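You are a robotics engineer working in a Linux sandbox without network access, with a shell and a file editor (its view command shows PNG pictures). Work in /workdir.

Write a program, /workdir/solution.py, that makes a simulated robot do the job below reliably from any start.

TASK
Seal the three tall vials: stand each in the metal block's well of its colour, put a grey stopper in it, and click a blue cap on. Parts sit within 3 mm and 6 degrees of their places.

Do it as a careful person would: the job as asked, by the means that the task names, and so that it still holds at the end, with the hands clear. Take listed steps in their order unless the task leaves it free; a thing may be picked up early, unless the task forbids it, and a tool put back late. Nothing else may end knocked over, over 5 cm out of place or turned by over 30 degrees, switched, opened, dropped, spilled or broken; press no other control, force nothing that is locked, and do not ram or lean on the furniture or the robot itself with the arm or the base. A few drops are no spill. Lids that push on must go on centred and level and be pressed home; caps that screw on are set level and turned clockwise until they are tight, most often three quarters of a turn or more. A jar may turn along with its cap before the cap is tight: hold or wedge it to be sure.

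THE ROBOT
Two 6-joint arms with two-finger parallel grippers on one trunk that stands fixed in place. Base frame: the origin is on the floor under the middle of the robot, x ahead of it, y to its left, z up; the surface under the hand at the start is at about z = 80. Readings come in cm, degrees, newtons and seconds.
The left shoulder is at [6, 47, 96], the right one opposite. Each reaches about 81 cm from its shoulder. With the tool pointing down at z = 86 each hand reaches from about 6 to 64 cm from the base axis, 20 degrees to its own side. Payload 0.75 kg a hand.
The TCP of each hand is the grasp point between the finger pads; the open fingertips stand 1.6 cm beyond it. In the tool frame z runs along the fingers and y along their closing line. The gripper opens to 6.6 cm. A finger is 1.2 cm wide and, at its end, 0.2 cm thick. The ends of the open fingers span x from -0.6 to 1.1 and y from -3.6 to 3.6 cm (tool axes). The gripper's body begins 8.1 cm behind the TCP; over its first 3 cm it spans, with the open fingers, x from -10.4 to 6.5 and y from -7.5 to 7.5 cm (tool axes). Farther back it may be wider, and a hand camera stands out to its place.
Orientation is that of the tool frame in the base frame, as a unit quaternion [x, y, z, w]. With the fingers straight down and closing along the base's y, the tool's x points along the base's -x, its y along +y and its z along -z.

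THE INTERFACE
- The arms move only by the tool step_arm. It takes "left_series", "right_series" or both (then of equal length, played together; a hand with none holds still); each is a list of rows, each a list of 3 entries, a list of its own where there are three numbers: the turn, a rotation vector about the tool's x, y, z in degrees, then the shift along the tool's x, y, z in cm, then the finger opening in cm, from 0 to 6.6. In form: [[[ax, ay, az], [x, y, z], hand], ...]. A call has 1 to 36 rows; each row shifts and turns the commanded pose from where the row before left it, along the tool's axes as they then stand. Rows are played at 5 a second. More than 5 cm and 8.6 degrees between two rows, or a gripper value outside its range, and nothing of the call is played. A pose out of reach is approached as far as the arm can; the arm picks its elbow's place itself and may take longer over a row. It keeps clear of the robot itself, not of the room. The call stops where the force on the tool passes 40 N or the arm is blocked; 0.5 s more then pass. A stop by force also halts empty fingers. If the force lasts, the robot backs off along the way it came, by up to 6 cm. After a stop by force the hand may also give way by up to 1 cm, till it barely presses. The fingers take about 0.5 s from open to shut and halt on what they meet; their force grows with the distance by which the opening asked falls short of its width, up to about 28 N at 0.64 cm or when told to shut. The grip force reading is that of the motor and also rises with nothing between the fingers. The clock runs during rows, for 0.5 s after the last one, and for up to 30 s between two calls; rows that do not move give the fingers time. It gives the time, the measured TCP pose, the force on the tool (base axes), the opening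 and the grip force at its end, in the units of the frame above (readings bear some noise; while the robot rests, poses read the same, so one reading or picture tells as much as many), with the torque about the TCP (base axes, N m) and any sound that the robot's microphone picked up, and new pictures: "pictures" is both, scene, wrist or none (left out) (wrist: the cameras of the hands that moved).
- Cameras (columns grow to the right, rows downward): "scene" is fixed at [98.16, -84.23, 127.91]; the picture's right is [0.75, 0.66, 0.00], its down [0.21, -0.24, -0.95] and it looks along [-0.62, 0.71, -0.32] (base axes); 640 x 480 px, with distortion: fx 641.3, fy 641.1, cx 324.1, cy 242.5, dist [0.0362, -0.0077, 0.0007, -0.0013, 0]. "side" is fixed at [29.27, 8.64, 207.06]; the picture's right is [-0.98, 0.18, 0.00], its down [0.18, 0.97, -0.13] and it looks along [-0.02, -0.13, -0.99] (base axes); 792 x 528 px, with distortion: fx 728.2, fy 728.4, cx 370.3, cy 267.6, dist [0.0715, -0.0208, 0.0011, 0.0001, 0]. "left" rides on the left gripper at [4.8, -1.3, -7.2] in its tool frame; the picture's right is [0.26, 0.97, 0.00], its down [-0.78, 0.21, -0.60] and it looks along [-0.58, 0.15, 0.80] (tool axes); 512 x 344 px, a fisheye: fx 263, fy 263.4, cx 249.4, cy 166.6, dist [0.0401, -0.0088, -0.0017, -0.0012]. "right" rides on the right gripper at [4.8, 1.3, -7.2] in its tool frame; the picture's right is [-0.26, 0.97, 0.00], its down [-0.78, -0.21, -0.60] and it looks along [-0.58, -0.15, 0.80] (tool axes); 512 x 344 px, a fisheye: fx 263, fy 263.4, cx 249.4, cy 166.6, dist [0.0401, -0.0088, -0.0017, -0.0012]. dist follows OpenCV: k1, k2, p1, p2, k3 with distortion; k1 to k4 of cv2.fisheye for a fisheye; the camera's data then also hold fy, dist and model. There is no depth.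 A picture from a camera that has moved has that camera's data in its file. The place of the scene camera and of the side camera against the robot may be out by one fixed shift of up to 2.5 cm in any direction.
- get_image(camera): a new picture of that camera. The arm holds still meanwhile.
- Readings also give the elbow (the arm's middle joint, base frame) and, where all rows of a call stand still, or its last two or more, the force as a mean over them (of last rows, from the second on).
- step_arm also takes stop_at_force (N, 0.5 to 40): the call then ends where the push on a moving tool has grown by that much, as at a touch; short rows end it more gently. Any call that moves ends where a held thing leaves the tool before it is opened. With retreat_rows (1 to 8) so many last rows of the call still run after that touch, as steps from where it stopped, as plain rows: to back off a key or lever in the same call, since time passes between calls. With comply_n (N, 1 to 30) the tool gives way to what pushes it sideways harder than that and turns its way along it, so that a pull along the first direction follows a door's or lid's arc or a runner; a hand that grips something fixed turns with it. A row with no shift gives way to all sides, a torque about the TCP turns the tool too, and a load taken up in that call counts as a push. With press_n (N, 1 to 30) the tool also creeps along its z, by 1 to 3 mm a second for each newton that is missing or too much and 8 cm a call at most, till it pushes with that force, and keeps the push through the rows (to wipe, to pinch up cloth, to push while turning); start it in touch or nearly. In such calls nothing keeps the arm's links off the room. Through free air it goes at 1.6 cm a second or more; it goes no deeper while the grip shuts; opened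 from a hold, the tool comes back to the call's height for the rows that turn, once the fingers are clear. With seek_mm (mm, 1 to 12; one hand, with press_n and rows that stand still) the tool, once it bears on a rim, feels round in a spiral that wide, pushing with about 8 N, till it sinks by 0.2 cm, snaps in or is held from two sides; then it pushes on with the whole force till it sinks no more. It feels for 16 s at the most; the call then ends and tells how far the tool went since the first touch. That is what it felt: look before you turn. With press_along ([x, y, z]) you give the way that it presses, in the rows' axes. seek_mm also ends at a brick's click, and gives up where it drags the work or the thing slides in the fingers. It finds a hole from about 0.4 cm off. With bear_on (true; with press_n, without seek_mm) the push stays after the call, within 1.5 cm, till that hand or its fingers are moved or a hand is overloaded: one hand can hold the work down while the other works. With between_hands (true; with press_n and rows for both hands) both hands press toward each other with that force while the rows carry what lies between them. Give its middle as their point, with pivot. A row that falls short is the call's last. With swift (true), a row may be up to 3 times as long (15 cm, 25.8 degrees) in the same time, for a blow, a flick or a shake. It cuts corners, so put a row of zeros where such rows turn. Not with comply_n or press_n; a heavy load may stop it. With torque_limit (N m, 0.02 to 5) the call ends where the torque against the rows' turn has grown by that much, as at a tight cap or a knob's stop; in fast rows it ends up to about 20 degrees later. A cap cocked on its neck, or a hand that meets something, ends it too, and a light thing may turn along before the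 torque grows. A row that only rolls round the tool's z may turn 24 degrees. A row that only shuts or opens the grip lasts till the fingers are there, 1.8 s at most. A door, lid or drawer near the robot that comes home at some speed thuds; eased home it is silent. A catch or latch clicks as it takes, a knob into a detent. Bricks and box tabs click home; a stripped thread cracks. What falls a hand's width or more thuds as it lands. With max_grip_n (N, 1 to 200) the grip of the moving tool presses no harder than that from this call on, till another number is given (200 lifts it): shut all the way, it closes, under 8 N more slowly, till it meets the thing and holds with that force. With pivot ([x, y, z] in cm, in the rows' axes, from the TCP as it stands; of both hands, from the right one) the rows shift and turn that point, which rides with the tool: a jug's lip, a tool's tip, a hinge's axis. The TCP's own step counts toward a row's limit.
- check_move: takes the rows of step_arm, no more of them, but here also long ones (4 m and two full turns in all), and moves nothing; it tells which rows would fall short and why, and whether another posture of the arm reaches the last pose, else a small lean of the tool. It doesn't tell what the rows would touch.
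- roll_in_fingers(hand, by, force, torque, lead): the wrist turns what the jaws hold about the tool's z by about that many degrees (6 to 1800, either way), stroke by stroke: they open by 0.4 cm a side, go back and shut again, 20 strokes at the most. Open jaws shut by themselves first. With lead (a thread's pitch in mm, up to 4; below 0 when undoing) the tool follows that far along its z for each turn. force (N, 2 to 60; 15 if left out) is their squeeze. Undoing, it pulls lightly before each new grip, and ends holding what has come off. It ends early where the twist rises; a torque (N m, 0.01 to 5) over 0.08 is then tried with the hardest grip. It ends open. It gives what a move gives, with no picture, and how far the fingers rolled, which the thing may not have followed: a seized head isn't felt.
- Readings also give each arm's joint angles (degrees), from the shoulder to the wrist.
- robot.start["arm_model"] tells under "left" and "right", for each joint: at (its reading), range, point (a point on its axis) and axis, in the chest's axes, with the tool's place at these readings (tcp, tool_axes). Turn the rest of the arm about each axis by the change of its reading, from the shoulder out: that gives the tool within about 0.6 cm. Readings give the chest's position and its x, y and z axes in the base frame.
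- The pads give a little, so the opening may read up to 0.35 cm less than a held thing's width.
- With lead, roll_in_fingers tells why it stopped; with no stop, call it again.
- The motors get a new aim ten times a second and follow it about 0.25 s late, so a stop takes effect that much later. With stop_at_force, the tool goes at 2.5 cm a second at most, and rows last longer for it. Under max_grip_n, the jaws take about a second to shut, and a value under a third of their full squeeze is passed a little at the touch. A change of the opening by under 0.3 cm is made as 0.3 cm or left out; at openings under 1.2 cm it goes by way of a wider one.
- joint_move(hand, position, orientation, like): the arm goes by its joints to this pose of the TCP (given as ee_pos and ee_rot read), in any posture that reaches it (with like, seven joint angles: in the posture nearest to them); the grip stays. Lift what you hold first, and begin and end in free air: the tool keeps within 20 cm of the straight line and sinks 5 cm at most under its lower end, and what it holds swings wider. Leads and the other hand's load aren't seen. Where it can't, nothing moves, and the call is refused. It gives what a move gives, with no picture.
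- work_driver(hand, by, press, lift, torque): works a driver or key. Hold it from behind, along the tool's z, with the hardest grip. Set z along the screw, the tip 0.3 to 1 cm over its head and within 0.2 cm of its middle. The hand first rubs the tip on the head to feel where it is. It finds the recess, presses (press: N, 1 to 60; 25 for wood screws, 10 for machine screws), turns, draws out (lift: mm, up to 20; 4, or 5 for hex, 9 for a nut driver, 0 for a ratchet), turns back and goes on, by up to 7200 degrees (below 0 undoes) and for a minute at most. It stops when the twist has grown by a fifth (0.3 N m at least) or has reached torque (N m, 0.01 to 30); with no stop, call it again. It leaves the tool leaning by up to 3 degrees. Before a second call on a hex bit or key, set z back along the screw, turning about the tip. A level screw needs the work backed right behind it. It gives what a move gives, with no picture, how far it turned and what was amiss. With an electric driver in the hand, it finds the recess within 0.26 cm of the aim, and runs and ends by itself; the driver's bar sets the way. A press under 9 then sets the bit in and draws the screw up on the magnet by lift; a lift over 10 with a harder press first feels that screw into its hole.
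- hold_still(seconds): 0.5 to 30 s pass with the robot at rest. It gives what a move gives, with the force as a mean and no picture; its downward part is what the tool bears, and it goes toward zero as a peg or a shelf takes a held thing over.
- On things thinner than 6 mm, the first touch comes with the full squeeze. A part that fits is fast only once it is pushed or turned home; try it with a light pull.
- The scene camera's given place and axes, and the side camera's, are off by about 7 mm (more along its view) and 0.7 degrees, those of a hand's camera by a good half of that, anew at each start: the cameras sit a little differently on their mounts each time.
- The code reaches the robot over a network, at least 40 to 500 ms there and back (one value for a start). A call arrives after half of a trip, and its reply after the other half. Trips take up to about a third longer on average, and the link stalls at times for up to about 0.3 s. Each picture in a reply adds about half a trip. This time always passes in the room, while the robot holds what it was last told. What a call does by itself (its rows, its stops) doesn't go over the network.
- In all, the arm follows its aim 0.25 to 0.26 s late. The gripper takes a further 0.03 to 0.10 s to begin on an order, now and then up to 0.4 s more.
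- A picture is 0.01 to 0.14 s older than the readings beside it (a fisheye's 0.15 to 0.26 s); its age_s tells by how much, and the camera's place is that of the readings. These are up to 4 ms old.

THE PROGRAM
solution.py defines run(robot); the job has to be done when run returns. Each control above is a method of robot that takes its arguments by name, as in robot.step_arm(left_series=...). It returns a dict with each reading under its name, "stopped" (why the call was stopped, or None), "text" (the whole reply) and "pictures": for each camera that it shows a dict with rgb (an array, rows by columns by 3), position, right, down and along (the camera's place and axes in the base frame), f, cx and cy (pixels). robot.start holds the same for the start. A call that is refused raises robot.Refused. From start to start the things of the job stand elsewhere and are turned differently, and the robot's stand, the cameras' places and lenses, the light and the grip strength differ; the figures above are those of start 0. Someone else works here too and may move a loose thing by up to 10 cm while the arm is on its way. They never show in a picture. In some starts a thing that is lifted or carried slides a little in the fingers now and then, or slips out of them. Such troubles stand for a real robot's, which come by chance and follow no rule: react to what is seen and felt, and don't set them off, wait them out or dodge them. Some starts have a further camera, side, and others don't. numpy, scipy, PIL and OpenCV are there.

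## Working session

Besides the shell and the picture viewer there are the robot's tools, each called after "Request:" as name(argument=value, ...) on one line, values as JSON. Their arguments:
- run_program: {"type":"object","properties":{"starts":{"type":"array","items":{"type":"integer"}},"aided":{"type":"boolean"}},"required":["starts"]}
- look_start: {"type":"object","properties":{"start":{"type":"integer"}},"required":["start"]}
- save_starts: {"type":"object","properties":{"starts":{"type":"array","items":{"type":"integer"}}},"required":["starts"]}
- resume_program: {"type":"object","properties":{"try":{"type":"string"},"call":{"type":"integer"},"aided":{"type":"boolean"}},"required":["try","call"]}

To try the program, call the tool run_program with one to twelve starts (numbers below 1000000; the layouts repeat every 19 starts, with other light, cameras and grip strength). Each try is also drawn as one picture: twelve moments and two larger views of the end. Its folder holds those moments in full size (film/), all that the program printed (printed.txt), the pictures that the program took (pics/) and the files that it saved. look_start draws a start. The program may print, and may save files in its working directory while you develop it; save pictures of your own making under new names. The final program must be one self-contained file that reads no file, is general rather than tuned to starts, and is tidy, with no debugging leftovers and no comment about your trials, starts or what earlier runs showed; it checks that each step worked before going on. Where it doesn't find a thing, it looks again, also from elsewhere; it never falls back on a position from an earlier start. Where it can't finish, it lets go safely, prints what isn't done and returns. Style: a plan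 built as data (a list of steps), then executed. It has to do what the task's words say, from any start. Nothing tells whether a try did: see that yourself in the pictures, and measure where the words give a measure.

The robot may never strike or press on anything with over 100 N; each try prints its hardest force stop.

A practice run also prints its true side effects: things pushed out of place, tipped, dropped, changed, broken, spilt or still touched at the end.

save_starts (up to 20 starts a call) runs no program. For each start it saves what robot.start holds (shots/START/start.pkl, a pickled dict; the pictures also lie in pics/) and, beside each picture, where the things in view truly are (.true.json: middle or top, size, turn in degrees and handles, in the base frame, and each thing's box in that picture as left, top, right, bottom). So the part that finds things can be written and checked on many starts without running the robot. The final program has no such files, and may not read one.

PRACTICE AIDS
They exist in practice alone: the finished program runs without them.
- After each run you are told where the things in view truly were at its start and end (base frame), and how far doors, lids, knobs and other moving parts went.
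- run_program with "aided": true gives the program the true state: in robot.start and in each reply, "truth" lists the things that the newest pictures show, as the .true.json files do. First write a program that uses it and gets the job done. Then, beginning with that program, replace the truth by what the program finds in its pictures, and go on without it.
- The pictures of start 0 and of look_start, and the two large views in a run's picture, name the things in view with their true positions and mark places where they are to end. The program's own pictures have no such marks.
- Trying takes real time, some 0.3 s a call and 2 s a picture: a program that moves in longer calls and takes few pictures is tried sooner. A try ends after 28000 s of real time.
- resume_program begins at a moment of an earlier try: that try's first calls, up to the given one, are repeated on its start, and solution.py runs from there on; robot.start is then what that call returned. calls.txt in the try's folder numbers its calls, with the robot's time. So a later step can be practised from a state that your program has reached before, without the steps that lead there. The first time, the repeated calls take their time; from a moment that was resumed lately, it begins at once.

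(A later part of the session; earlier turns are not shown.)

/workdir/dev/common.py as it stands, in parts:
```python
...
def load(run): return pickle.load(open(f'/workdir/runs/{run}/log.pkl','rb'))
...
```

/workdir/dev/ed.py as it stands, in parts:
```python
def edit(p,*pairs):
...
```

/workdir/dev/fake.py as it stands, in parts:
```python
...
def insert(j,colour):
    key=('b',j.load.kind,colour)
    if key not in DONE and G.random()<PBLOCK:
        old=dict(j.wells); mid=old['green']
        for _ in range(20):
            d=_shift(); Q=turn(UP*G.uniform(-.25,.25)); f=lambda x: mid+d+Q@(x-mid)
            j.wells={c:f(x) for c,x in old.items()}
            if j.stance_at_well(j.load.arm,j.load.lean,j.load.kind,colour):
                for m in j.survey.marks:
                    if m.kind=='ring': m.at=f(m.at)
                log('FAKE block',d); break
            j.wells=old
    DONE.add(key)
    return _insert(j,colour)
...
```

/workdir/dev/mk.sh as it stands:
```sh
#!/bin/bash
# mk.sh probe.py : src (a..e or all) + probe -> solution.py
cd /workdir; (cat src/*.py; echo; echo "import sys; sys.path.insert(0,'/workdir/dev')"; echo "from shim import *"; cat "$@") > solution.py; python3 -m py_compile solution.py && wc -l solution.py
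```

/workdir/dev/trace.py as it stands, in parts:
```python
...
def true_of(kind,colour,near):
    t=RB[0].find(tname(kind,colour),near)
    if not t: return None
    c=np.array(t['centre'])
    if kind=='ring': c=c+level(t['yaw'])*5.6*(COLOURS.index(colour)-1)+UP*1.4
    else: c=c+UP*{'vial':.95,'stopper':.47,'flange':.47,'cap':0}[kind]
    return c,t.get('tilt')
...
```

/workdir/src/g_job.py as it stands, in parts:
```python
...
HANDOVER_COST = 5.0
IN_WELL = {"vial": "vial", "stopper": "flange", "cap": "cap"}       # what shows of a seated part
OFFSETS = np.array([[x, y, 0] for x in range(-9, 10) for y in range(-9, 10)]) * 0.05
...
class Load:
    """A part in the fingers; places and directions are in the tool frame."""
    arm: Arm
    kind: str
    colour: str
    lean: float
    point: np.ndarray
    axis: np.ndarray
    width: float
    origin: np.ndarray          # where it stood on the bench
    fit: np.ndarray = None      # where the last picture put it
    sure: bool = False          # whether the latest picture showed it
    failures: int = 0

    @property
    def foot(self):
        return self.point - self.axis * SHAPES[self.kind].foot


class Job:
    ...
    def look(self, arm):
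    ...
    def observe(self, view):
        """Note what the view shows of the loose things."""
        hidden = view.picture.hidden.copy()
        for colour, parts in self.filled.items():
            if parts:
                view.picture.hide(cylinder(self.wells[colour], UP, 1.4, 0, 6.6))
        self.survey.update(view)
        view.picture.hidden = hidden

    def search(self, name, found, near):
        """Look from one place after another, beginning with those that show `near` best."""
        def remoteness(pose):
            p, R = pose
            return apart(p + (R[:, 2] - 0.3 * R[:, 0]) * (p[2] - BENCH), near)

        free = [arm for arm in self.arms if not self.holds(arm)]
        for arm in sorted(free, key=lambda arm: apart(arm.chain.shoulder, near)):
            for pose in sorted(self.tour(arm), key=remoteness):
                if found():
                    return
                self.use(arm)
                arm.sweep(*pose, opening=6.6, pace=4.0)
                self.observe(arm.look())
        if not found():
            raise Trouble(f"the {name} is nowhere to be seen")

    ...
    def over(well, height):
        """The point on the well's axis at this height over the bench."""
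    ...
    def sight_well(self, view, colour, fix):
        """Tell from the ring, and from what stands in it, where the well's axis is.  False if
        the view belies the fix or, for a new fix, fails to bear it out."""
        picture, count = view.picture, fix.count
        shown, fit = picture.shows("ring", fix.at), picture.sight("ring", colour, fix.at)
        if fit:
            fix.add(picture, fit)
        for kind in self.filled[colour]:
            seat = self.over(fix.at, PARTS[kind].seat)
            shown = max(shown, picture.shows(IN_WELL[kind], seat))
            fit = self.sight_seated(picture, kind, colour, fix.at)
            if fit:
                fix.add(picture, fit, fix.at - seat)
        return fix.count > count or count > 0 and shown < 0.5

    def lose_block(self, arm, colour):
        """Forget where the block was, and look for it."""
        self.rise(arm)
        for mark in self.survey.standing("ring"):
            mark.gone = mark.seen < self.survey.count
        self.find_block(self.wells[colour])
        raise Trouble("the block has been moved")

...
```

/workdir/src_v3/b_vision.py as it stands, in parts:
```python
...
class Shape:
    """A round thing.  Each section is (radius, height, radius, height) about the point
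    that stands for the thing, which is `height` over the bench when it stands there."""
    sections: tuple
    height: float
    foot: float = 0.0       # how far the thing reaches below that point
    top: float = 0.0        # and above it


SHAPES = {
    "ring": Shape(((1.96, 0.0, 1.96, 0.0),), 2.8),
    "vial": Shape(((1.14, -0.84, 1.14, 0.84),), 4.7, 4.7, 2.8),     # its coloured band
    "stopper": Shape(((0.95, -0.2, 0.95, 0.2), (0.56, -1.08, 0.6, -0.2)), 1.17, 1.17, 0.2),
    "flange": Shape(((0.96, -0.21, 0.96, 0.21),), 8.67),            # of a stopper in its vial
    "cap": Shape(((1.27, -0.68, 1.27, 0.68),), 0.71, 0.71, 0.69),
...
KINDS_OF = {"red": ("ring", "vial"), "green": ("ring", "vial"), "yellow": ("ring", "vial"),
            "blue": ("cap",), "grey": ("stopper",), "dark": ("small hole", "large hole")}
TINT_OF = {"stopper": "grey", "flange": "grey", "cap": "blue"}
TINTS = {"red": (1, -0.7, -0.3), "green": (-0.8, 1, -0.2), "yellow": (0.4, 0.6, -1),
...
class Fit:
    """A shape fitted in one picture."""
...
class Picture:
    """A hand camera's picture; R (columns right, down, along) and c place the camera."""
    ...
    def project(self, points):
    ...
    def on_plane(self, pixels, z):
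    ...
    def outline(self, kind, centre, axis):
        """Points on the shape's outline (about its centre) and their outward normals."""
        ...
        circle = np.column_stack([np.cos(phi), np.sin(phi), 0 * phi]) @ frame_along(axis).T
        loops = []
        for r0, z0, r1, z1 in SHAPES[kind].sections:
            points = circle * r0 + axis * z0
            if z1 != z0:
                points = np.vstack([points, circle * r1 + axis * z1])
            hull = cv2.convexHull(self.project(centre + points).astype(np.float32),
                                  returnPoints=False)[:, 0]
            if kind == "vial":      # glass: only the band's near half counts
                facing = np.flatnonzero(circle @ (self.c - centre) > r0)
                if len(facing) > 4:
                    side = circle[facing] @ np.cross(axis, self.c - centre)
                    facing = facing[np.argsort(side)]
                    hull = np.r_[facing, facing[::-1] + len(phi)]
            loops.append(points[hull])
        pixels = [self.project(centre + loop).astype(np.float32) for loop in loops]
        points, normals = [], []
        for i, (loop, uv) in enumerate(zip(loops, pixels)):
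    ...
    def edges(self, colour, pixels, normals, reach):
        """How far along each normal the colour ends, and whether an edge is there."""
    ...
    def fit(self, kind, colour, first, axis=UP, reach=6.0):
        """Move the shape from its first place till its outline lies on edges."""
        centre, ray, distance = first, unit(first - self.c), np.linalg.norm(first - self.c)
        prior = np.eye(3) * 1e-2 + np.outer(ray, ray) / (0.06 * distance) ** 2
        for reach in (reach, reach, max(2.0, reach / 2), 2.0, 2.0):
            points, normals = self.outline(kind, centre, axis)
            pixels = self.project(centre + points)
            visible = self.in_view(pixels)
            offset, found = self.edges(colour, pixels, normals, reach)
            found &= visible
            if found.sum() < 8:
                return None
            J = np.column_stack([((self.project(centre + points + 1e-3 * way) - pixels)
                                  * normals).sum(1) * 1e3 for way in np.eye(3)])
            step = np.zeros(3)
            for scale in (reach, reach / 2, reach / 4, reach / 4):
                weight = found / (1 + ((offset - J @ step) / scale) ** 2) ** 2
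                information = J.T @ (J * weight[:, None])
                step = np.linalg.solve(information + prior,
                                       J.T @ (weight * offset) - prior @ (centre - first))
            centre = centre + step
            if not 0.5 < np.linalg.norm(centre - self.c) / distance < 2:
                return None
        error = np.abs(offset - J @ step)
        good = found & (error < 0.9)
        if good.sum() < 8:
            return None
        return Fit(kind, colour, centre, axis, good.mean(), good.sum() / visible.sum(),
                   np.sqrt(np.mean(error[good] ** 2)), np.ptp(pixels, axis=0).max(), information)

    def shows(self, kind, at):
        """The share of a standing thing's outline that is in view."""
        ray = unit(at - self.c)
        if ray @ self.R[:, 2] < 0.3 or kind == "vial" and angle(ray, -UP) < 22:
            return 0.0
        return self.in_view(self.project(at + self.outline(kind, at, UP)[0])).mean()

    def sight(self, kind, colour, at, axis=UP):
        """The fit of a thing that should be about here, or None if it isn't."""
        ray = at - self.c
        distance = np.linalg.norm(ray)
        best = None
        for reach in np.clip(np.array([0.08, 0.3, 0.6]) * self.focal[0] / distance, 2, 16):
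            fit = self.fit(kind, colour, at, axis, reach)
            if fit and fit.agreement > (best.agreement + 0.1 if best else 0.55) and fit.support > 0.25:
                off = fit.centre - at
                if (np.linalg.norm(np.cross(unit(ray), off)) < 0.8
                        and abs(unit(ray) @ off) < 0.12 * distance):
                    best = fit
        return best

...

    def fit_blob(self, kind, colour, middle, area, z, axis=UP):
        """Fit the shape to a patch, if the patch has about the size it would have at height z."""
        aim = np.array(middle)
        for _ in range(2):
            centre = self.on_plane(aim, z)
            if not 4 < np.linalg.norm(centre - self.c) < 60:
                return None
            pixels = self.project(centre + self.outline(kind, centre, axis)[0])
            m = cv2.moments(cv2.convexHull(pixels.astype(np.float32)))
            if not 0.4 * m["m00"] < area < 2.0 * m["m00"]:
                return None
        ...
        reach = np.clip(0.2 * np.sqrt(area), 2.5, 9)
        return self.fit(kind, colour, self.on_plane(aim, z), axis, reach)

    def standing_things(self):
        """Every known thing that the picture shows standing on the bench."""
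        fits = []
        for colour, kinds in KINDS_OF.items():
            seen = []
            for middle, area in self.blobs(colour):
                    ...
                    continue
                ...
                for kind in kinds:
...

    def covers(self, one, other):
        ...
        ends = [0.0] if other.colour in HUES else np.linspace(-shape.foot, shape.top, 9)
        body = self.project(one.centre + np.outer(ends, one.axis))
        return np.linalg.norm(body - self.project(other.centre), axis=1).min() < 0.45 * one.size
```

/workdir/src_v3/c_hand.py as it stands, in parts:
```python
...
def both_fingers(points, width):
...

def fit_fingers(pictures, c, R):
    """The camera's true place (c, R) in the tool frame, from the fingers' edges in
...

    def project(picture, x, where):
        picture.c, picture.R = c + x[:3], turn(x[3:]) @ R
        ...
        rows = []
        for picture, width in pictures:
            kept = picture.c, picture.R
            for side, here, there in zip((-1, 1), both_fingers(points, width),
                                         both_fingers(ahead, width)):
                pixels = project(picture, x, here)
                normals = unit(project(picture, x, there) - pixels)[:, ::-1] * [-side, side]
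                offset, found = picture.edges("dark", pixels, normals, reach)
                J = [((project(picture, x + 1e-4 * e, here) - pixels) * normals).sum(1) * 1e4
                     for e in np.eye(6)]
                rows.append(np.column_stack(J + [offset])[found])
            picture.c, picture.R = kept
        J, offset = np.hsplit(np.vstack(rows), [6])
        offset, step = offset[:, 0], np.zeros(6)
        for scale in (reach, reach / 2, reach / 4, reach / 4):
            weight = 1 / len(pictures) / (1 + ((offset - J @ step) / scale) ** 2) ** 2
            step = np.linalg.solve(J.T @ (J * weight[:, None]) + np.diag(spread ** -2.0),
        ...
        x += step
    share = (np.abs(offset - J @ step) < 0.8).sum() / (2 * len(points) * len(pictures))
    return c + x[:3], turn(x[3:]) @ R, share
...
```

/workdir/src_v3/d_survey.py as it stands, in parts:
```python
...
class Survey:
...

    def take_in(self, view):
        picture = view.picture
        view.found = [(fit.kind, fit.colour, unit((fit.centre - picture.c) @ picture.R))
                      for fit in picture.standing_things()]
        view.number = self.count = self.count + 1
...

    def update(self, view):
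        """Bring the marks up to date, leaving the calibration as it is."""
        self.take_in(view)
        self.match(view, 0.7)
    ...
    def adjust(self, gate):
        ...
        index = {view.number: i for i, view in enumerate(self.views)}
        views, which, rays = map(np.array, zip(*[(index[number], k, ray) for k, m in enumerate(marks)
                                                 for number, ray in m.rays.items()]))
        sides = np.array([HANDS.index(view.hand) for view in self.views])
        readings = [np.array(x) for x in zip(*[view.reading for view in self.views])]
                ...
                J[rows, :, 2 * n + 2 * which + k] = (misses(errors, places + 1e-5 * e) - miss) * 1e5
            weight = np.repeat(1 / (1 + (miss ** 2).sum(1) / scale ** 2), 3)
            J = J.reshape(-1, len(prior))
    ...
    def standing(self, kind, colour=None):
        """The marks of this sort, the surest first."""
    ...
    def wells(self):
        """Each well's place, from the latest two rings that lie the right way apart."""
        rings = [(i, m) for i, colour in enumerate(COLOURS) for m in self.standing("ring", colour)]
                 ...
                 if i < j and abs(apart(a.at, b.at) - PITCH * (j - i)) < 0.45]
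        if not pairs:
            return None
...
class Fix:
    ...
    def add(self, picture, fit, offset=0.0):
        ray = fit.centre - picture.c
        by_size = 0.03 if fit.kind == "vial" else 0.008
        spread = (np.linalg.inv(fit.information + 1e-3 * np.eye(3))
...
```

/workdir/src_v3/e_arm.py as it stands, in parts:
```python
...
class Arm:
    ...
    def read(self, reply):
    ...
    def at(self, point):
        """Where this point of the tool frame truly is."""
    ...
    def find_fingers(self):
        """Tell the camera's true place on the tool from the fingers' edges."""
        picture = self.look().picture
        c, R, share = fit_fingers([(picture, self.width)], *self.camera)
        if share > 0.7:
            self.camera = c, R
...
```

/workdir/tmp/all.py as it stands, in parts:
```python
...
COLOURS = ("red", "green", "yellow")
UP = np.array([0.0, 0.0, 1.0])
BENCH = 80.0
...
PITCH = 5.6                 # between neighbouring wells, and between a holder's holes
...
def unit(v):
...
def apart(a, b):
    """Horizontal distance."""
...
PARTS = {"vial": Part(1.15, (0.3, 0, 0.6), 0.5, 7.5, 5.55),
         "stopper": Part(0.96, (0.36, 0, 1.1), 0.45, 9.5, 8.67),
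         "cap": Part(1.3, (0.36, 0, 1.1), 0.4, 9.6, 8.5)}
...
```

```bash
cd /workdir/dev; python3 - <<'E'
from ed import edit
edit('b_vision.py',
('''    top: float = 0.0        # and above it
''','''    top: float = 0.0        # and above it
    glass: bool = False     # a coloured band round glass, of which the near half counts
'''),
(('''    "vial": Shape(''','''    "stopper": Shape'''),'''    "vial": Shape(((1.14, -0.84, 1.14, 0.84),), 4.7, 4.7, 2.8, True),
    "band": Shape(((1.14, -0.84, 1.14, 0.84),), 5.55, 2.7, 3.6, True),     # of a vial in its well
'''),
('''8.67),            # of a stopper in its vial''','''8.67),                   # of a stopper in its vial'''),
('''            if kind == "vial":      # glass: only the band's near half counts
''','''            if SHAPES[kind].glass:
'''),
('''or kind == "vial" and angle''','''or SHAPES[kind].glass and angle'''),
('''    axis: np.ndarray
    support''','''    support'''),
('''Fit(kind, colour, centre, axis, good''','''Fit(kind, colour, centre, good'''),
('''            if fit and fit.agreement > (best.agreement + 0.1 if best else 0.55) and fit.support > 0.25:
''','''            least = best.agreement + 0.1 if best else 0.55
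            if fit and fit.agreement > least and fit.support > 0.25:
'''),
('''area, z, axis=UP):''','''area, z):'''),
('''            pixels = self.project(centre + self.outline(kind, centre, axis)[0])
            m =''','''            pixels = self.project(centre + self.outline(kind, centre, UP)[0])
            m ='''),
('''self.on_plane(aim, z), axis, reach)''','''self.on_plane(aim, z), UP, reach)'''),
('''    def standing_things(self):
        """Every known thing that the picture shows standing on the bench."""
        fits = []
        for colour, kinds in KINDS_OF.items():
''','''    def standing_things(self, seated):
        """Every known thing that the picture shows standing on the bench; the vials of the
        `seated` colours are in their wells."""
        fits = []
        for colour, kinds in (KINDS_OF | dict.fromkeys(seated, WELL_SIGNS)).items():
'''),
('''TINT_OF = {''','''WELL_SIGNS = ("ring", "band")
TINT_OF = {'''),
('''np.outer(ends, one.axis)''','''np.outer(ends, UP)'''))
edit('d_survey.py',
('''    def take_in(self, view):''','''    def take_in(self, view, seated=()):'''),
('''standing_things()]''','''standing_things(seated)]'''),
('''    def update(self, view):''','''    def update(self, view, seated):'''),
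('''as it is."""
        self.take_in(view)''','''as it is."""
        self.take_in(view, seated)'''),
('''        views, which, rays = map(np.array, zip(*[(index[number], k, ray) for k, m in enumerate(marks)
                                                 for number, ray in m.rays.items()]))
''','''        finds = [(index[n], k, ray) for k, m in enumerate(marks) for n, ray in m.rays.items()]
        views, which, rays = map(np.array, zip(*finds))
'''),
(('''        """Each well's place, from''','''        if not pairs:'''),
'''        """Each well's place, from the latest signs of two that lie the right way apart."""
        signs = [(i, np.r_[m.at[:2], BENCH + SHAPES["ring"].height], m)
                 for i, colour in enumerate(COLOURS)
                 for kind in WELL_SIGNS for m in self.standing(kind, colour)]
        pairs = [(min(m.seen, n.seen), m.belief + n.belief + j - i, i, a, (b - a) / (j - i))
                 for (i, a, m), (j, b, n) in combinations(signs, 2)
                 if i < j and abs(apart(a, b) - PITCH * (j - i)) < 0.45]
'''),
('''0.03 if fit.kind == "vial" else 0.008''','''0.03 if SHAPES[fit.kind].glass else 0.008'''))
edit('g_job.py',
('''IN_WELL = {"vial": "vial",''','''IN_WELL = {"vial": "band",'''),
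(('''        """Note what the view shows of the loose things."""''','''    def search('''),
'''        self.survey.update(view, [colour for colour, parts in self.filled.items() if parts])

'''),
('''        for kind in self.filled[colour]:
            seat = self.over(fix.at, PARTS[kind].seat)
''','''        for kind in self.filled[colour]:
            if kind != "vial" and fix.count == count:
                break       # grey edges alone are no proof
            seat = self.over(fix.at, PARTS[kind].seat)
'''),
('''        for mark in self.survey.standing("ring"):
            mark.gone = mark.seen < self.survey.count
''','''        for mark in self.survey.marks:
            if mark.kind in WELL_SIGNS and mark.seen < self.survey.count:
                mark.gone = True
'''))
edit('c_hand.py',
(('''def fit_fingers(pictures''','''    lines ='''),'''def fit_fingers(picture, width, c, R):
    """The camera's true place (c, R) in the tool frame, from the fingers' edges in a picture,
    and the share of the edges that fit."""
'''),
('''    def project(picture, x, where):''','''    def project(x, where):'''),
(('''        for picture, width in pictures:''','''        J, offset = np.hsplit'''),
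'''        for side, here, there in zip((-1, 1), both_fingers(points, width),
                                     both_fingers(ahead, width)):
            pixels = project(x, here)
            normals = unit(project(x, there) - pixels)[:, ::-1] * [-side, side]
            offset, found = picture.edges("dark", pixels, normals, reach)
            J = [((project(x + 1e-4 * e, here) - pixels) * normals).sum(1) * 1e4 for e in np.eye(6)]
            rows.append(np.column_stack(J + [offset])[found])
'''),
('''1 / len(pictures) / (1 +''','''1 / (1 +'''),
(''' * len(pictures))''',''')'''))
edit('e_arm.py',
('''        picture = self.look().picture
        c, R, share = fit_fingers([(picture, self.width)], *self.camera)
''','''        c, R, share = fit_fingers(self.look().picture, self.width, *self.camera)
'''))
E
sed -i "s/'vial':.95,/'vial':.95,'band':.95,/" trace.py; sed -i "s/if m.kind=='ring': m.at/if m.kind in WELL_SIGNS: m.at/" fake.py
python3 - <<'E'
from common import *
import collections
C=collections.Counter(); E=[]; F=[]
NAME={'stopper':'rubber','cap':'snap'}
for d in sorted(glob.glob('/workdir/runs/024_*'))[:6]:
    S=pickle.load(open(d+'/sights.pkl','rb')); L=pickle.load(open(d+'/log.pkl','rb'))
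    n0=[int(l.split()[0][1:]) for l in open(d+'/log.txt').read().split('=== bring stopper')[1].split('\n') if l.startswith('#')][0]
    off=[s['at']-s['true'][0] for s in S if s['kind']=='ring' and s['true'] and s['ok']]; off=np.median(off,0)
    W={s['colour']:s['true'][0]+off for s in S if s['kind']=='ring' and s['true']}
    done=set()
    for s in S:
        if s['n']<n0 or s['n'] in done or s['c'][2]<96: continue
        done.add(s['n']); r=L[s['n']][2]
        pic=Picture(list(r['pictures'].values())[0]); pic.c,pic.R=s['c'],s['R']; pic.hidden=np.unpackbits(s['hidden']).reshape(pic.hidden.shape)
        fits=pic.standing_things(COLOURS)
        def place(f):
            w=f.centre-pic.c; return pic.c+w*(BENCH+SHAPES[f.kind].height-pic.c[2])/w[2]
        for c,w in W.items():
            sh=max(pic.shows('ring',w),pic.shows('band',w+UP*2.75))
            got=[f for f in fits if f.colour==c and apart(place(f),w)<1]
            if sh>.9: C[''.join(sorted(f.kind[0] for f in got)) or '-']+=1
            E+=[(f.kind,apart(place(f),w)) for f in got]
        T=[t for t in r.get('truth',[])]
        for f in fits:
            x=place(f)-off
            if f.kind in WELL_SIGNS: 
                if apart(x+off,W[f.colour])>=1: F.append((d[-7:],s['n'],f.kind,f.colour,x[:2].round()))
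            elif f.kind in NAME and not any(NAME[f.kind] in t['name'] and apart(t['centre'],x)<1.5 and t['centre'][2]<82 for t in T): F.append((d[-7:],s['n'],f.kind,x[:2].round()))
print(C)
for k in WELL_SIGNS: print(k,np.percentile([e for kk,e in E if kk==k],[50,90,99]))
print(len(F),F)
E
```

```text
Counter({'r': 162, '-': 49, 'br': 42, 'b': 17})
ring [0.08 0.15 0.19]
band [0.13 0.29 0.43]
88 [('start55', 198, 'stopper', array([86., 28.])), ('start55', 198, 'stopper', array([86., 35.])), ('start55', 200, 'stopper', array([86., 35.])), ('start55', 200, 'stopper', array([86., 28.])), ('start55', 200, 'stopper', array([73., 28.])), ('start55', 222, 'stopper', array([86., 35.])), ('start55', 222, 'stopper', array([88., 31.])), ('start55', 226, 'stopper', array([32., 21.])), ('start55', 287, 'stopper', array([69., 23.])), ('start55', 325, 'stopper', array([87., 35.])), ('start55', 344, 'stopper', array([79., 38.])), ('start55', 344, 'stopper', array([79., 32.])), ('start55', 420, 'stopper', array([72., 28.])), ('start55', 423, 'ring', 'red', array([69., 14.])), ('start55', 423, 'stopper', array([71., 31.])), ('start55', 442, 'stopper', array([80., 22.])), ('start56', 200, 'stopper', array([87., 31.])), ('start56', 200, 'stopper', array([94., 32.])), ('start56', 200, 'stopper', array([72., 28.])), ('start56', 200, 'stopper', array([85., 35.])), ('start56', 245, 'stopper', array([ 82., -25.])), ('start56', 258, 'stopper', array([87., 26.])), ('start56', 258, 'stopper', array([87., 30.])), ('start56', 262, 'stopper', array([ 82., -26.])), ('start57', 181, 'stopper', array([76., 29.])), ('start57', 196, 'stopper', array([89., 20.])), ('start57', 199, 'stopper', array([88., 13.])), ('start57', 199, 'stopper', array([86., 16.])), ('start57', 199, 'stopper', array([87., 23.])), ('start57',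 199, 'stopper', array([89., 20.])), ('start57', 201, 'stopper', array([86., 16.])), ('start57', 201, 'stopper', array([89., 20.])), ('start57', 227, 'stopper', array([86., 16.])), ('start57', 227, 'stopper', array([89., 20.])), ('start57', 230, 'stopper', array([50., -4.])), ('start57', 333, 'stopper', array([90., 20.])), ('start57', 336, 'stopper', array([86., 16.])), ('start57', 336, 'stopper', array([90., 20.])), ('start57', 338, 'stopper', array([90., 20.])), ('start57', 355, 'stopper', array([90., 20.])), ('start57', 355, 'stopper', array([87., 16.])), ('start57', 399, 'stopper', array([72., 23.])), ('start57', 402, 'stopper', array([50., 18.])), ('start57', 421, 'stopper', array([58., 32.])), ('start57', 438, 'stopper', array([71., 34.])), ('start58', 230, 'stopper', array([ 88., -28.])), ('start58', 238, 'stopper', array([ 87., -26.])), ('start58', 259, 'stopper', array([72., 29.])), ('start58', 259, 'stopper', array([36., -7.])), ('start58', 262, 'band', 'yellow', array([ 65., -23.])), ('start58', 281, 'stopper', array([ 92., -19.])), ('start58', 281, 'stopper', array([ 97., -18.])), ('start58', 300, 'stopper', array([71., 27.])), ('start58', 320, 'stopper', array([92.,  8.])), ('start58', 357, 'stopper', array([58., 22.])), ('start58', 357, 'stopper', array([81., 14.])), ('start58', 379, 'stopper', array([71., 28.])), ('start59', 225, 'stopper', array([93., 28.])), ('start59', 225, 'stopper', array([84., 28.])), ('start59', 230, 'stopper', array([93., 29.])), ('start59', 245, 'stopper', array([94., 28.])), ('start59', 249, 'stopper', array([93., 28.])), ('start59', 267, 'band', 'yellow', array([67., -4.])), ('start59', 272, 'stopper', array([92., 38.])), ('start59', 272, 'stopper', array([92., 44.])), ('start59', 304, 'stopper', array([93., 21.])), ('start59',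 304, 'stopper', array([83., 28.])), ('start59', 309, 'stopper', array([93., 29.])), ('start59', 341, 'stopper', array([93., 29.])), ('start59', 341, 'stopper', array([93., 21.])), ('start59', 344, 'stopper', array([93., 28.])), ('start59', 344, 'stopper', array([93., 30.])), ('start59', 346, 'stopper', array([93., 29.])), ('start59', 362, 'stopper', array([93., 29.])), ('start59', 379, 'stopper', array([93., 29.])), ('start59', 379, 'stopper', array([92., 32.])), ('start60', 232, 'stopper', array([90., 23.])), ('start60', 234, 'stopper', array([90., 23.])), ('start60', 292, 'stopper', array([90., 22.])), ('start60', 295, 'stopper', array([ 88., -22.])), ('start60', 415, 'stopper', array([72., 23.])), ('start60', 415, 'stopper', array([90., 22.])), ('start60', 417, 'stopper', array([90., 21.])), ('start60', 417, 'stopper', array([72., 23.])), ('start60', 435, 'stopper', array([90., 21.])), ('start60', 438, 'stopper', array([58., 16.])), ('start60', 453, 'ring', 'red', array([81.,  4.])), ('start60', 458, 'stopper', array([98., 12.]))]
```

```bash
cd /workdir; dev/mk.sh dev/trace.py dev/fake.py; cat > dev/ok.py <<'E'
import sys,glob,pickle,numpy as np
# final state from the last truths seen in aided logs
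for d in sorted(sum([glob.glob(f'/workdir/runs/{int(a):03d}_*') for a in sys.argv[1:]],[])):
    print(d.split('/')[-1], open(d+'/printed.txt').read().count('not done'))
E
```

```text
1687 solution.py
```

Request:
run_program(starts=[0,4,7,13,3,16], aided=true)

```text
start 0: the program ran to its end; ended at 782 s after 509 calls; force stops 0; side effects: none; picture: runs/026_start0/film.png
truly, at the start (base frame, cm): sealing block middle [43.5, -4.6, 81.4], turned -79.0 degrees; wood headspace vial middle [26.7, -12.8, 83.7], turned 30.0 degrees; rubber stopper middle [43.3, -27.0, 80.7], turned 95.0 degrees; cork headspace vial middle [23.8, 13.7, 83.7], turned 160.0 degrees; rubber stopper middle [32.6, -0.9, 80.7], turned 77.0 degrees; resin headspace vial middle [26.2, 7.8, 83.7], turned 40.0 degrees; rubber stopper middle [42.4, 13.3, 80.7], turned 31.0 degrees; snap cap middle [32.6, 6.5, 80.7], turned 54.0 degrees; snap cap middle [23.3, -24.5, 80.7], turned -64.0 degrees; snap cap middle [24.9, -2.3, 80.7], turned 113.0 degrees; vial holder middle [31.5, 20.0, 80.8], turned -90.0 degrees; stopper holder middle [35.0, -18.0, 80.4], turned -90.0 degrees; bowl of water middle [55.0, 25.0, 82.5], turned -90.0 degrees; top drawer middle [49.8, -3.0, 64.1], slid to 0.0 (shut 0.0, open 44.5); bench cloth middle [55.8, -25.2, 80.1], its own corners [[45.5, -15.2, 80.1], [45.6, -34.9, 80.1], [65.4, -34.9, 80.1], [65.3, -15.1, 80.1]], 100% lying open
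truly, at the end (base frame, cm): sealing block middle [43.5, -4.6, 81.4], turned -79.0 degrees; wood headspace vial middle [42.5, 0.9, 84.6], turned 21.0 degrees; rubber stopper middle [43.5, -4.5, 88.2], turned 135.0 degrees; cork headspace vial middle [43.5, -4.5, 84.6], turned 117.0 degrees; rubber stopper middle [42.5, 0.9, 88.2], turned 80.0 degrees; resin headspace vial middle [44.5, -10.0, 84.6], turned 34.0 degrees; rubber stopper middle [44.5, -10.0, 88.2], turned -17.0 degrees; snap cap middle [42.5, 0.9, 88.5], turned 56.0 degrees; snap cap middle [44.5, -10.0, 88.5], turned -42.0 degrees; snap cap middle [43.5, -4.5, 88.5], turned 114.0 degrees; vial holder middle [31.5, 20.0, 80.8], turned -90.0 degrees; stopper holder middle [35.0, -18.0, 80.4], turned -90.0 degrees
truly, parts that move: top drawer slides from 0 (shut) to 445 (open) mm: 0 at the start, 0 to 0 on the way, 0 at the end; balance power key slides from 0 (shut) to 2 (open) mm: -0 at the start, -0 to -0 on the way, -0 at the end; tare key slides from 0 (shut) to 2 (open) mm: -0 at the start, -0 to -0 on the way, -0 at the end; second drawer slides from 0 (shut) to 445 (open) mm: 0 at the start, 0 to 0 on the way, 0 at the end
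the block has been moved
the vial is no longer there
the stopper is no longer there
the stopper is no longer there
the block has been moved
the stopper is no longer there
the block has been moved

start 4: the program ran to its end; ended at 687 s after 463 calls; force stops 0; side effects: none; picture: runs/026_start4/film.png
truly, at the start (base frame, cm): sealing block middle [51.7, -8.8, 81.4], turned 4.0 degrees; wood headspace vial middle [39.0, 3.5, 83.7], turned -18.0 degrees; rubber stopper middle [36.4, -24.4, 80.7], turned 165.0 degrees; cork headspace vial middle [49.5, 21.3, 83.7], turned 131.0 degrees; rubber stopper middle [38.3, -12.1, 80.7], turned -17.0 degrees; resin headspace vial middle [50.8, 8.0, 83.7], turned -157.0 degrees; rubber stopper middle [38.6, -16.2, 80.7], turned 137.0 degrees; snap cap middle [38.4, -2.0, 80.7], turned -48.0 degrees; snap cap middle [46.6, 0.2, 80.7], turned -169.0 degrees; snap cap middle [33.1, -1.7, 80.7], turned 70.0 degrees; vial holder middle [41.5, 15.0, 80.8], turned -90.0 degrees; stopper holder middle [45.0, -23.0, 80.4], turned -90.0 degrees; bowl of water middle [65.0, 20.0, 82.5], turned -90.0 degrees; bench cloth middle [65.8, -30.2, 80.1], its own corners [[55.5, -20.2, 80.1], [55.6, -39.9, 80.1], [75.4, -39.9, 80.1], [75.3, -20.2, 80.1]], 100% lying open
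truly, at the end (base frame, cm): sealing block middle [51.7, -8.8, 81.4], turned 4.0 degrees; wood headspace vial middle [46.2, -9.3, 84.6], turned -31.0 degrees; rubber stopper middle [46.3, -9.3, 88.2], turned 172.0 degrees; cork headspace vial middle [51.7, -8.9, 84.6], turned 132.0 degrees; rubber stopper middle [57.1, -8.4, 88.2], turned -78.0 degrees; resin headspace vial middle [57.1, -8.4, 84.6], turned 150.0 degrees; rubber stopper middle [51.6, -8.9, 88.2], turned 124.0 degrees; snap cap middle [51.7, -8.9, 88.5], turned -33.0 degrees; snap cap middle [57.1, -8.4, 88.5], turned -139.0 degrees; snap cap middle [46.2, -9.3, 88.5], turned 45.0 degrees; stopper holder middle [45.0, -23.0, 80.4], turned -90.0 degrees
truly, parts that move: balance power key slides from 0 (shut) to 2 (open) mm: -0 at the start, -0 to -0 on the way, -0 at the end; tare key slides from 0 (shut) to 2 (open) mm: -0 at the start, -0 to -0 on the way, -0 at the end
the vial is no longer there
the block has been moved
the stopper is no longer there
the cap is no longer there
the cap is no longer there
the block has been moved

start 7: the program ran to its end; ended at 1076 s after 566 calls; force stops 0; side effects: none; picture: runs/026_start7/film.png
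truly, at the start (base frame, cm): sealing block middle [42.6, 5.1, 81.4], turned -93.0 degrees; wood headspace vial middle [29.8, 9.4, 83.7], turned -26.0 degrees; rubber stopper middle [26.2, 17.3, 80.7], turned 169.0 degrees; cork headspace vial middle [34.8, 9.9, 83.7], turned 107.0 degrees; rubber stopper middle [23.6, -3.8, 80.7], turned -10.0 degrees; resin headspace vial middle [40.5, 18.4, 83.7], turned 35.0 degrees; rubber stopper middle [35.9, 4.3, 80.7], turned -13.0 degrees; snap cap middle [40.8, -22.6, 80.7], turned -128.0 degrees; snap cap middle [43.1, -13.7, 80.7], turned 18.0 degrees; snap cap middle [29.8, 2.0, 80.7], turned 43.0 degrees; stopper holder middle [35.0, -13.0, 80.4], turned -90.0 degrees; vial holder middle [31.5, 25.0, 80.8], turned -90.0 degrees; bench cloth middle [55.8, -20.2, 80.1], its own corners [[45.5, -10.2, 80.1], [45.6, -29.9, 80.1], [65.4, -29.9, 80.1], [65.3, -10.1, 80.1]], 100% lying open; bowl of water middle [55.0, 30.0, 82.5], turned -90.0 degrees
truly, at the end (base frame, cm): sealing block middle [42.6, 5.1, 81.4], turned -93.0 degrees; wood headspace vial middle [43.0, 10.6, 84.6], turned -22.0 degrees; rubber stopper middle [42.3, -0.4, 88.2], turned 116.0 degrees; cork headspace vial middle [42.6, 5.2, 84.6], turned 62.0 degrees; rubber stopper middle [42.6, 5.2, 88.2], turned 1.0 degrees; resin headspace vial middle [42.2, -0.4, 84.6], turned 27.0 degrees; rubber stopper middle [29.9, 5.0, 80.8], turned -12.0 degrees; snap cap middle [42.3, -0.4, 88.5], turned -83.0 degrees; snap cap middle [42.6, 5.2, 88.5], turned 42.0 degrees; snap cap middle [29.8, 2.0, 80.7], turned 43.0 degrees; vial holder middle [31.5, 25.0, 80.8], turned -90.0 degrees
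truly, parts that move: balance power key slides from 0 (shut) to 2 (open) mm: -0 at the start, -0 to -0 on the way, -0 at the end; tare key slides from 0 (shut) to 2 (open) mm: -0 at the start, -0 to -0 on the way, -0 at the end
the vial is no longer there
the block has been moved
the stopper is no longer there
the stopper is no longer there
the stopper is no longer there
the fingers have missed the stopper
the stopper is no longer there
the stopper is no longer there
the stopper is no longer there
the stopper is no longer there
the stopper is no longer there
the stopper is no longer there
not done: the stopper at the red well
not done: the cap at the red well

start 13: the program ran to its end; ended at 713 s after 446 calls; force stops 0; side effects: none; picture: runs/026_start13/film.png
truly, at the start (base frame, cm): sealing block middle [42.7, -1.3, 81.4], turned -86.0 degrees; wood headspace vial middle [29.4, -1.0, 83.7], turned 57.0 degrees; rubber stopper middle [25.1, 0.1, 80.7], turned 112.0 degrees; cork headspace vial middle [24.6, 19.9, 83.7], turned -120.0 degrees; rubber stopper middle [31.2, -19.8, 80.7], turned -115.0 degrees; resin headspace vial middle [27.7, 6.4, 83.7], turned 119.0 degrees; rubber stopper middle [35.3, -1.4, 80.7], turned -122.0 degrees; snap cap middle [40.7, 15.2, 80.7], turned -69.0 degrees; snap cap middle [41.6, -21.3, 80.7], turned -56.0 degrees; snap cap middle [25.5, -24.3, 80.7], turned 129.0 degrees; vial holder middle [31.5, 20.0, 80.8], turned -90.0 degrees; stopper holder middle [35.0, -18.0, 80.4], turned -90.0 degrees; bowl of water middle [55.0, 25.0, 82.5], turned -90.0 degrees; bench cloth middle [55.8, -25.2, 80.1], its own corners [[45.5, -15.2, 80.1], [45.6, -34.9, 80.1], [65.4, -34.9, 80.1], [65.3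, -15.2, 80.1]], 100% lying open; marker pen middle [73.5, 15.0, 80.9], turned -78.0 degrees
truly, at the end (base frame, cm): sealing block middle [42.7, -1.3, 81.4], turned -86.0 degrees; wood headspace vial middle [42.3, 4.2, 84.6], turned 87.0 degrees; rubber stopper middle [42.3, 4.2, 88.2], turned 131.0 degrees; cork headspace vial middle [42.6, -1.3, 84.6], turned -117.0 degrees; rubber stopper middle [42.6, -1.3, 88.2], turned -69.0 degrees; resin headspace vial middle [43.0, -6.8, 84.6], turned 105.0 degrees; rubber stopper middle [43.0, -6.8, 88.2], turned -155.0 degrees; snap cap middle [42.3, 4.2, 88.5], turned -66.0 degrees; snap cap middle [43.0, -6.8, 88.5], turned -23.0 degrees; snap cap middle [42.6, -1.3, 88.5], turned 140.0 degrees; vial holder middle [31.5, 20.0, 80.8], turned -90.0 degrees; stopper holder middle [35.0, -18.0, 80.4], turned -90.0 degrees
truly, parts that move: right glass door slides from 0 (shut) to 150 (open) mm: 0 at the start, 0 to 0 on the way, 0 at the end; balance power key slides from 0 (shut) to 2 (open) mm: -0 at the start, -0 to -0 on the way, -0 at the end; tare key slides from 0 (shut) to 2 (open) mm: -0 at the start, -0 to -0 on the way, -0 at the end
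the vial is no longer there
the vial is no longer there
the stopper is no longer there
the stopper is no longer there
the stopper is no longer there
the stopper is no longer there
the cap is no longer there

start 3: the program ran to its end; ended at 889 s after 504 calls; force stops 0; side effects: none; picture: runs/026_start3/film.png
truly, at the start (base frame, cm): sealing block middle [54.0, -8.3, 81.4], turned -102.0 degrees; wood headspace vial middle [32.3, -9.9, 83.7], turned 107.0 degrees; rubber stopper middle [51.8, -26.5, 80.7], turned -29.0 degrees; cork headspace vial middle [34.5, -2.7, 83.7], turned 127.0 degrees; rubber stopper middle [32.3, -30.9, 80.7], turned 86.0 degrees; resin headspace vial middle [51.5, 14.1, 83.7], turned 149.0 degrees; rubber stopper middle [50.2, -31.0, 80.7], turned -92.0 degrees; snap cap middle [42.9, -8.2, 80.7], turned 102.0 degrees; snap cap middle [43.1, -1.0, 80.7], turned -1.0 degrees; snap cap middle [37.7, -17.0, 80.7], turned -132.0 degrees; vial holder middle [41.5, 15.0, 80.8], turned -90.0 degrees; stopper holder middle [45.0, -23.0, 80.4], turned -90.0 degrees; bench cloth middle [65.8, -30.2, 80.1], its own corners [[55.5, -20.2, 80.1], [55.6, -39.9, 80.1], [75.4, -39.9, 80.1], [75.3, -20.2, 80.1]], 100% lying open
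truly, at the end (base frame, cm): sealing block middle [54.0, -8.3, 81.4], turned -102.0 degrees; wood headspace vial middle [55.1, -2.9, 84.6], turned 90.0 degrees; rubber stopper middle [53.9, -8.3, 88.2], turned 6.0 degrees; cork headspace vial middle [54.0, -8.3, 84.6], turned 110.0 degrees; rubber stopper middle [52.8, -13.7, 88.2], turned 101.0 degrees; resin headspace vial middle [52.8, -13.6, 84.6], turned 106.0 degrees; rubber stopper middle [55.1, -2.9, 88.2], turned -54.0 degrees; snap cap middle [55.1, -2.9, 88.5], turned 107.0 degrees; snap cap middle [54.0, -8.3, 88.5], turned 9.0 degrees; snap cap middle [52.8, -13.6, 88.5], turned -129.0 degrees; stopper holder middle [45.0, -23.0, 80.4], turned -90.0 degrees
truly, parts that move: balance power key slides from 0 (shut) to 2 (open) mm: -0 at the start, -0 to -0 on the way, -0 at the end; tare key slides from 0 (shut) to 2 (open) mm: -0 at the start, -0 to -0 on the way, -0 at the end
the vial is no longer there
the block has been moved
the stopper isn't seen to sit in its place
the block has been moved
the cap is no longer there
the block has been moved

start 16: the program ran to its end; ended at 701 s after 455 calls; force stops 0; side effects: none; picture: runs/026_start16/film.png
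truly, at the start (base frame, cm): sealing block middle [58.1, 4.8, 81.4], turned -92.0 degrees; wood headspace vial middle [40.5, 18.4, 83.7], turned -178.0 degrees; rubber stopper middle [43.7, -9.9, 80.7], turned 109.0 degrees; cork headspace vial middle [39.0, 32.0, 83.7], turned -93.0 degrees; rubber stopper middle [43.3, 10.7, 80.7], turned -15.0 degrees; resin headspace vial middle [41.4, -1.5, 83.7], turned 173.0 degrees; rubber stopper middle [57.3, -10.8, 80.7], turned 131.0 degrees; snap cap middle [56.0, -18.8, 80.7], turned -146.0 degrees; snap cap middle [38.8, 7.0, 80.7], turned -11.0 degrees; snap cap middle [38.7, -12.7, 80.7], turned 119.0 degrees; vial holder middle [46.5, 25.0, 80.8], turned -90.0 degrees; stopper holder middle [50.0, -13.0, 80.4], turned -90.0 degrees
truly, at the end (base frame, cm): sealing block middle [58.1, 4.8, 81.4], turned -92.0 degrees; wood headspace vial middle [58.2, 10.3, 84.6], turned -168.0 degrees; rubber stopper middle [58.1, 4.8, 88.2], turned 116.0 degrees; cork headspace vial middle [58.1, 4.8, 84.6], turned -86.0 degrees; rubber stopper middle [58.2, 10.3, 88.2], turned 10.0 degrees; resin headspace vial middle [58.0, -0.7, 84.6], turned 172.0 degrees; rubber stopper middle [58.0, -0.7, 88.2], turned 139.0 degrees; snap cap middle [58.0, -0.7, 88.5], turned -115.0 degrees; snap cap middle [58.2, 10.3, 88.5], turned -2.0 degrees; snap cap middle [58.1, 4.8, 88.5], turned 122.0 degrees; vial holder middle [46.5, 25.0, 80.8], turned -90.0 degrees
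truly, parts that move: second drawer slides from 0 (shut) to 445 (open) mm: 0 at the start, 0 to 0 on the way, 0 at the end
the block has been moved
the stopper is no longer there
the cap is no longer there
```

```bash
cd /workdir; python3 dev/sum.py 26 | cut -c1-700;  python3 dev/ctx.py 26:7 "have missed" 62 14 | cut -c1-170
```

```text
026_start0 snaps 3 | FAKE block [0.8  1 | #80 the block has been moved | FAKE move vial [26 | #155 the vial is no longer there | #200 the stopper is no longer there | FAKE move stopper  | #247 the stopper is no longer there | FAKE block [-4.11  | #268 the block has been moved | FAKE move stopper  | #311 the stopper is no longer there | handover | FAKE block [-0.37  | #482 the block has been moved
026_start13 snaps 3 | FAKE move vial [23 | #63 the vial is no longer there | FAKE move vial [26 | #144 the vial is no longer there | FAKE move stopper  | #191 the stopper is no longer there | #196 the stopper is no longer there | FAKE move stopper  | #239 the stopper is no longer there | FAKE move stopper  | #280 the stopper is no longer there | FAKE move cap [ 24 | #319 the cap is no longer there
026_start16 snaps 3 | FAKE block [-8.21  | #169 the block has been moved | FAKE move stopper  | #280 the stopper is no longer there | FAKE move cap [38. | #409 the cap is no longer there
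026_start3 snaps 3 | FAKE move vial [ 3 | #62 the vial is no longer there | FAKE block [-1.87  | #123 the block has been moved | handover | #296 the stopper isn't seen to sit in its place | FAKE block [ 3.51  | #420 the block has been moved | FAKE move cap [ 38 | #452 the cap is no longer there | FAKE block [-2.45  | #473 the block has been moved
026_start4 snaps 3 | FAKE move vial [38 | #150 the vial is no longer there | FAKE block [ 2.51  | #214 the block has been moved | FAKE move stopper  | #278 the stopper is no longer there | FAKE move cap [46. | #317 the cap is no longer there | FAKE move cap [32. | #409 the cap is no longer there | FAKE block [-0.92  | #436 the block has been moved
026_start7 snaps 2 | FAKE move vial [40 | #63 the vial is no longer there | FAKE block [1.94 1 | #123 the block has been moved | FAKE move stopper  | #202 the stopper is no longer there | #207 the stopper is no longer there | FAKE move stopper  | #249 the stopper is no longer there | #262 the fingers have missed the stopper | FAKE move stopper  | #314 the stopper is no longer there | #327 the stopper is no longer there | #364 the stopper is no longer there | #403 the stopper is no longer there | #440 the stopper is no longer there | #477 the stopper is no longer there | #497 slide cap [0.   0.   0.28]
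-- 026_start7
#228 l 2 P [41.88, -0.64, 92.4] F [5.0, -4.2, 1.2] w 1.71 32.8
load stopper [0.38 -0. 1.01] seen [0.38 -0. 1.01] at [42.22 -0.09 91.16] axis [0.01 -0. 1.] w 1.71 at-true (([0.22, 0.51, -0.01]), 1)
fix ring [42.43 0.09 82.93] fit-fix [-0.03 0.07 0.08] 0.96 0.96 0.25 fix-true (([0.13, 0.58, 0.13]), 0)
fix band [42.45 0.08 82.95] fit-fix [0.01 0.01 0.09] 0.80 0.80 0.30 fix-true (([0.15, 0.48, 0.15]), 0)
#229 l 3 [42.03, -0.51, 91.79] F [2.9, -4.4, 2.9] w 1.71 33.3 d[-0.1 -0.05 -0.1]
#230 l 2 P [42.04, -0.5, 91.76] F [1.7, -3.5, 3.4] w 1.71 32.9
load stopper [0.38 -0. 1.] seen [0.38 -0. 1.] at [42.38 0.05 90.52] axis [0.01 0. 1.] w 1.71 at-true (([0.18, 0.45, 0.05]), 1)
fix ring [42.44 0.09 82.96] fit-fix [-0.03 0.04 0.04] 0.91 0.91 0.23 fix-true (([0.13, 0.58, 0.16]), 0)
fix band [42.44 0.09 82.98] fit-fix [0.02 -0.03 0.04] 0.79 0.79 0.30 fix-true (([0.14, 0.49, 0.18]), 0)
= feel_in stopper
#231 l 2 [42.02, -0.48, 91.61] F [1.7, -1.9, 2.7] w 1.71 33.0 d[-0.09 -0.01 0.17]
#232 l 2 [42.15, -0.48, 91.58] F [1.1, -2.8, 3.0] w 1.71 32.7 d[0.06 -0.02 0.21]
#233 l 2 [42.12, -0.45, 91.34] F [1.9, -3.1, 2.9] w 1.71 33.2 d[-0.03 0.03 -0.01]
#234 l 2 [42.11, -0.41, 91.15] F [1.7, -3.1, 2.6] w 1.71 33.1 d[-0.01 0.04 0.03]
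lowered [-0.01 0.04 0.03] 2.6
settled [-0.01 0.04 0.03]
#235 l 2 [42.17, -0.47, 90.93] F [0.2, -1.9, 3.3] w 1.71 33.2 d[0.06 -0.07 0.14]
#236 l 2 [42.18, -0.45, 90.52] F [-2.5, 1.4, 2.6] w 1.71 32.7 d[0. 0.03 -0.1]
#237 l 2 [42.28, -0.5, 90.36] F [0.2, -1.8, 4.2] w 1.71 33.0 d[0.1 -0.06 0.11]
#238 l 2 [42.29, -0.54, 90.29] F [6.7, -6.4, 8.6] w 1.71 32.8 d[0.14 -0.11 0.26]
lowered [0.17 -0.12 0.59] 8.6
#239 l 2 P [42.26, -0.56, 90.29] F [6.5, -6.3, 7.8] w 1.71 32.7
load stopper [0.4 -0. 0.98] seen [0.42 -0.01 0.96] at [42.58 -0.01 89.06] axis [0. 0.02 1.] w 1.71 at-true (([0.18, 0.49, -0.01]), 1)
fix ring [42.44 0.1 82.97] fit-fix [-0.01 0.05 -0.03] 0.82 0.82 0.13 fix-true (([0.14, 0.59, 0.17]), 0)
fix band [42.44 0.09 83.] fit-fix [0.03 -0.05 0.05] 0.75 0.75 0.41 fix-true (([0.14, 0.59, 0.1]), 1)
= let_go at [42.58 -0.01 89.06]
#240 l 3 [42.19, -0.56, 90.32] F [0.6, 0.6, -0.5] w 3.42 0.1
#241 l 3 [42.13, -0.28, 91.16] F [-7.2, 9.4, -1.1] w 3.42 0.0 d[-0.06 0.31 -0.35]
#242 l 3 [42.11, -0.63, 92.69] F [-6.9, 10.0, -1.8] w 3.42 0.0 d[0. -0.13 0.4]
#243 l 2 P [42.1, -0.66, 92.72] F [-7.7, 9.3, -2.4] w 3.42 0.1
=== bring stopper green
FAKE move stopper [23.84 -3.53 81.17] believed [27.96 -4.35 81.17]
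== take stopper grey [27.96 -4.35 81.17] left lean 10 twist 0 cost 0.1
= overlook left lean 10 twist 0 cost 0.1
#244 l 6 [27.82, -5.12, 93.13] F [5.9, -15.5, -0.1] w 3.42 0.3
#245 l 2 P [27.84, -5.05, 93.1] F [6.6, -13.8, -1.0] w 3.42 0.1
#246 l 2 [23.39, -2.28, 93.58] F [4.6, -10.9, -0.7] w 3.42 0.0
#247 l 2 P [23.41, -2.25, 93.57] F [4.7, -10.3, -1.1] w 3.42 0.1
#248 l 3 [22.45, -9.57, 94.21] F [-3.9, 14.4, -2.0] w 3.42 0.1
#249 l 2 P [22.49, -9.67, 94.23] F [-4.2, 15.6, -3.1] w 3.42 0.0
!!! TROUBLE the stopper is no longer there
=== bring stopper green
== take stopper grey [29.54 5.5 81.17] left lean 10 twist -11 cost 1.9
= overlook left lean 10 twist -11 cost 1.9
#250 l 6 [29.22, 4.63, 93.73] F [4.8, -9.5, 0.5] w 3.42 0.2
#251 l 2 P [29.17, 4.68, 93.7] F [4.5, -10.2, -0.3] w 3.42 0.1
fix stopper [29.78 5.45 81.15] fit-fix [0.04 -0.05 -0.19] 0.69 0.69 0.36 fix-true (([-0.02, 0.45, -0.12]), 66)
#252 l 1 [29.18, 4.7, 93.71] F [-0.7, -1.2, -1.6] w 3.42 0.1
#253 l 9 [29.53, 4.86, 84.31] F [-0.8, 0.4, 2.8] w 3.42 0.1 d[0.03 -0.04 -0.12]
#254 l 2 P [29.54, 4.84, 84.23] F [0.8, 0.0, 3.5] w 3.42 0.1
fix stopper [29.79 5.41 81.1] fit-fix [0.04 -0.08 -0.12] 0.56 0.56 0.51 fix-true (([-0.01, 0.41, -0.17]), 66)
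#255 l 2 [29.55, 4.81, 83.58] F [0.5, -0.1, 3.0] w 3.42 0.0 d[0.04 -0.05 0.1]
#256 l 2 P [29.53, 4.81, 83.55] F [1.7, -0.5, 3.3] w 3.42 0.1
fix stopper [29.78 5.42 81.02] fit-fix [-0.01 0.02 -0.1] 0.56 0.56 0.35 fix-true (([-0.02, 0.42, -0.25]), 66)
#257 l 2 [29.47, 4.93, 83.17] F [0.9, -0.9, 3.1] w 3.42 0.1 d[-0.04 0.06 0.]
#258 l 2 [29.44, 4.99, 82.71] F [-1.1, 2.7, 3.1] w 3.42 0.1 d[-0.04 0.06 -0.07]
#259 l 2 [29.58, 4.73, 82.52] F [-4.5, 8.0, 2.1] w 3.42 0.1 d[0.09 -0.16 0.13]
#260 l 2 [29.67, 4.76, 82.51] F [1.8, -4.5, 1.0] w 3.42 0.0 d[0.15 -0.08 0.12]
lowered [0.17 -0.11 0.12] 1.0
settled [0.17 -0.11 0.12]
#261 l 3 [29.75, 4.81, 82.5] F [-1.0, 0.1, 0.8] w 1.33 33.1
#262 l 3 [29.75, 4.84, 82.48] F [1.7, -2.5, 1.1] w 3.42 0.0
!!! TROUBLE the fingers have missed the stopper
#263 l 6 [29.69, 4.88, 85.77] F [0.8, 0.1, -5.1] w 3.42 0.2 d[-0.02 0.06 -0.2]
#264 l 7 [29.82, 4.65, 93.27] F [1.5, 0.2, -4.1] w 3.42 0.1 d[0.16 -0.14 -0.04]
=== bring stopper green
== take stopper grey [23.82 -3.54 81.17] left lean 10 twist 0 cost 0.1
= overlook left lean 10 twist 0 cost 0.1
#265 l 4 [23.65, -3.8, 94.32] F [-3.1, 11.1, -2.1] w 3.42 0.0
#266 l 2 P [23.69, -3.85, 94.37] F [-4.4, 11.1, -1.5] w 3.42 0.1
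fix stopper [23.81 -3.51 81.24] fit-fix [-0.07 0.13 0.43] 1.00 1.00 0.12 fix-true (([0.21, 0.29, 0.07]), 0)
#267 l 1 [23.7, -3.88, 94.35] F [-3.6, 9.7, -1.2] w 3.42 0.0
#268 l 8 [23.47, -4.34, 84.38] F [1.0, -1.3, 3.2] w 3.42 0.1 d[0.12 -0.33 -0.12]
#269 l 2 P [23.46, -4.33, 84.33] F [0.7, -1.1, 2.3] w 3.42 0.0
fix stopper [23.82 -3.45 81.23] fit-fix [-0.01 0.03 0.02] 1.00 1.00 0.14 fix-true (([0.22, 0.35, 0.06]), 0)
#270 l 2 [23.41, -4.02, 83.68] F [0.4, -1.7, 2.2] w 3.42 0.1 d[0.04 -0.06 0.09]
#271 l 2 P [23.41, -3.9, 83.59] F [-0.1, -3.3, 1.5] w 3.42 0.0
```

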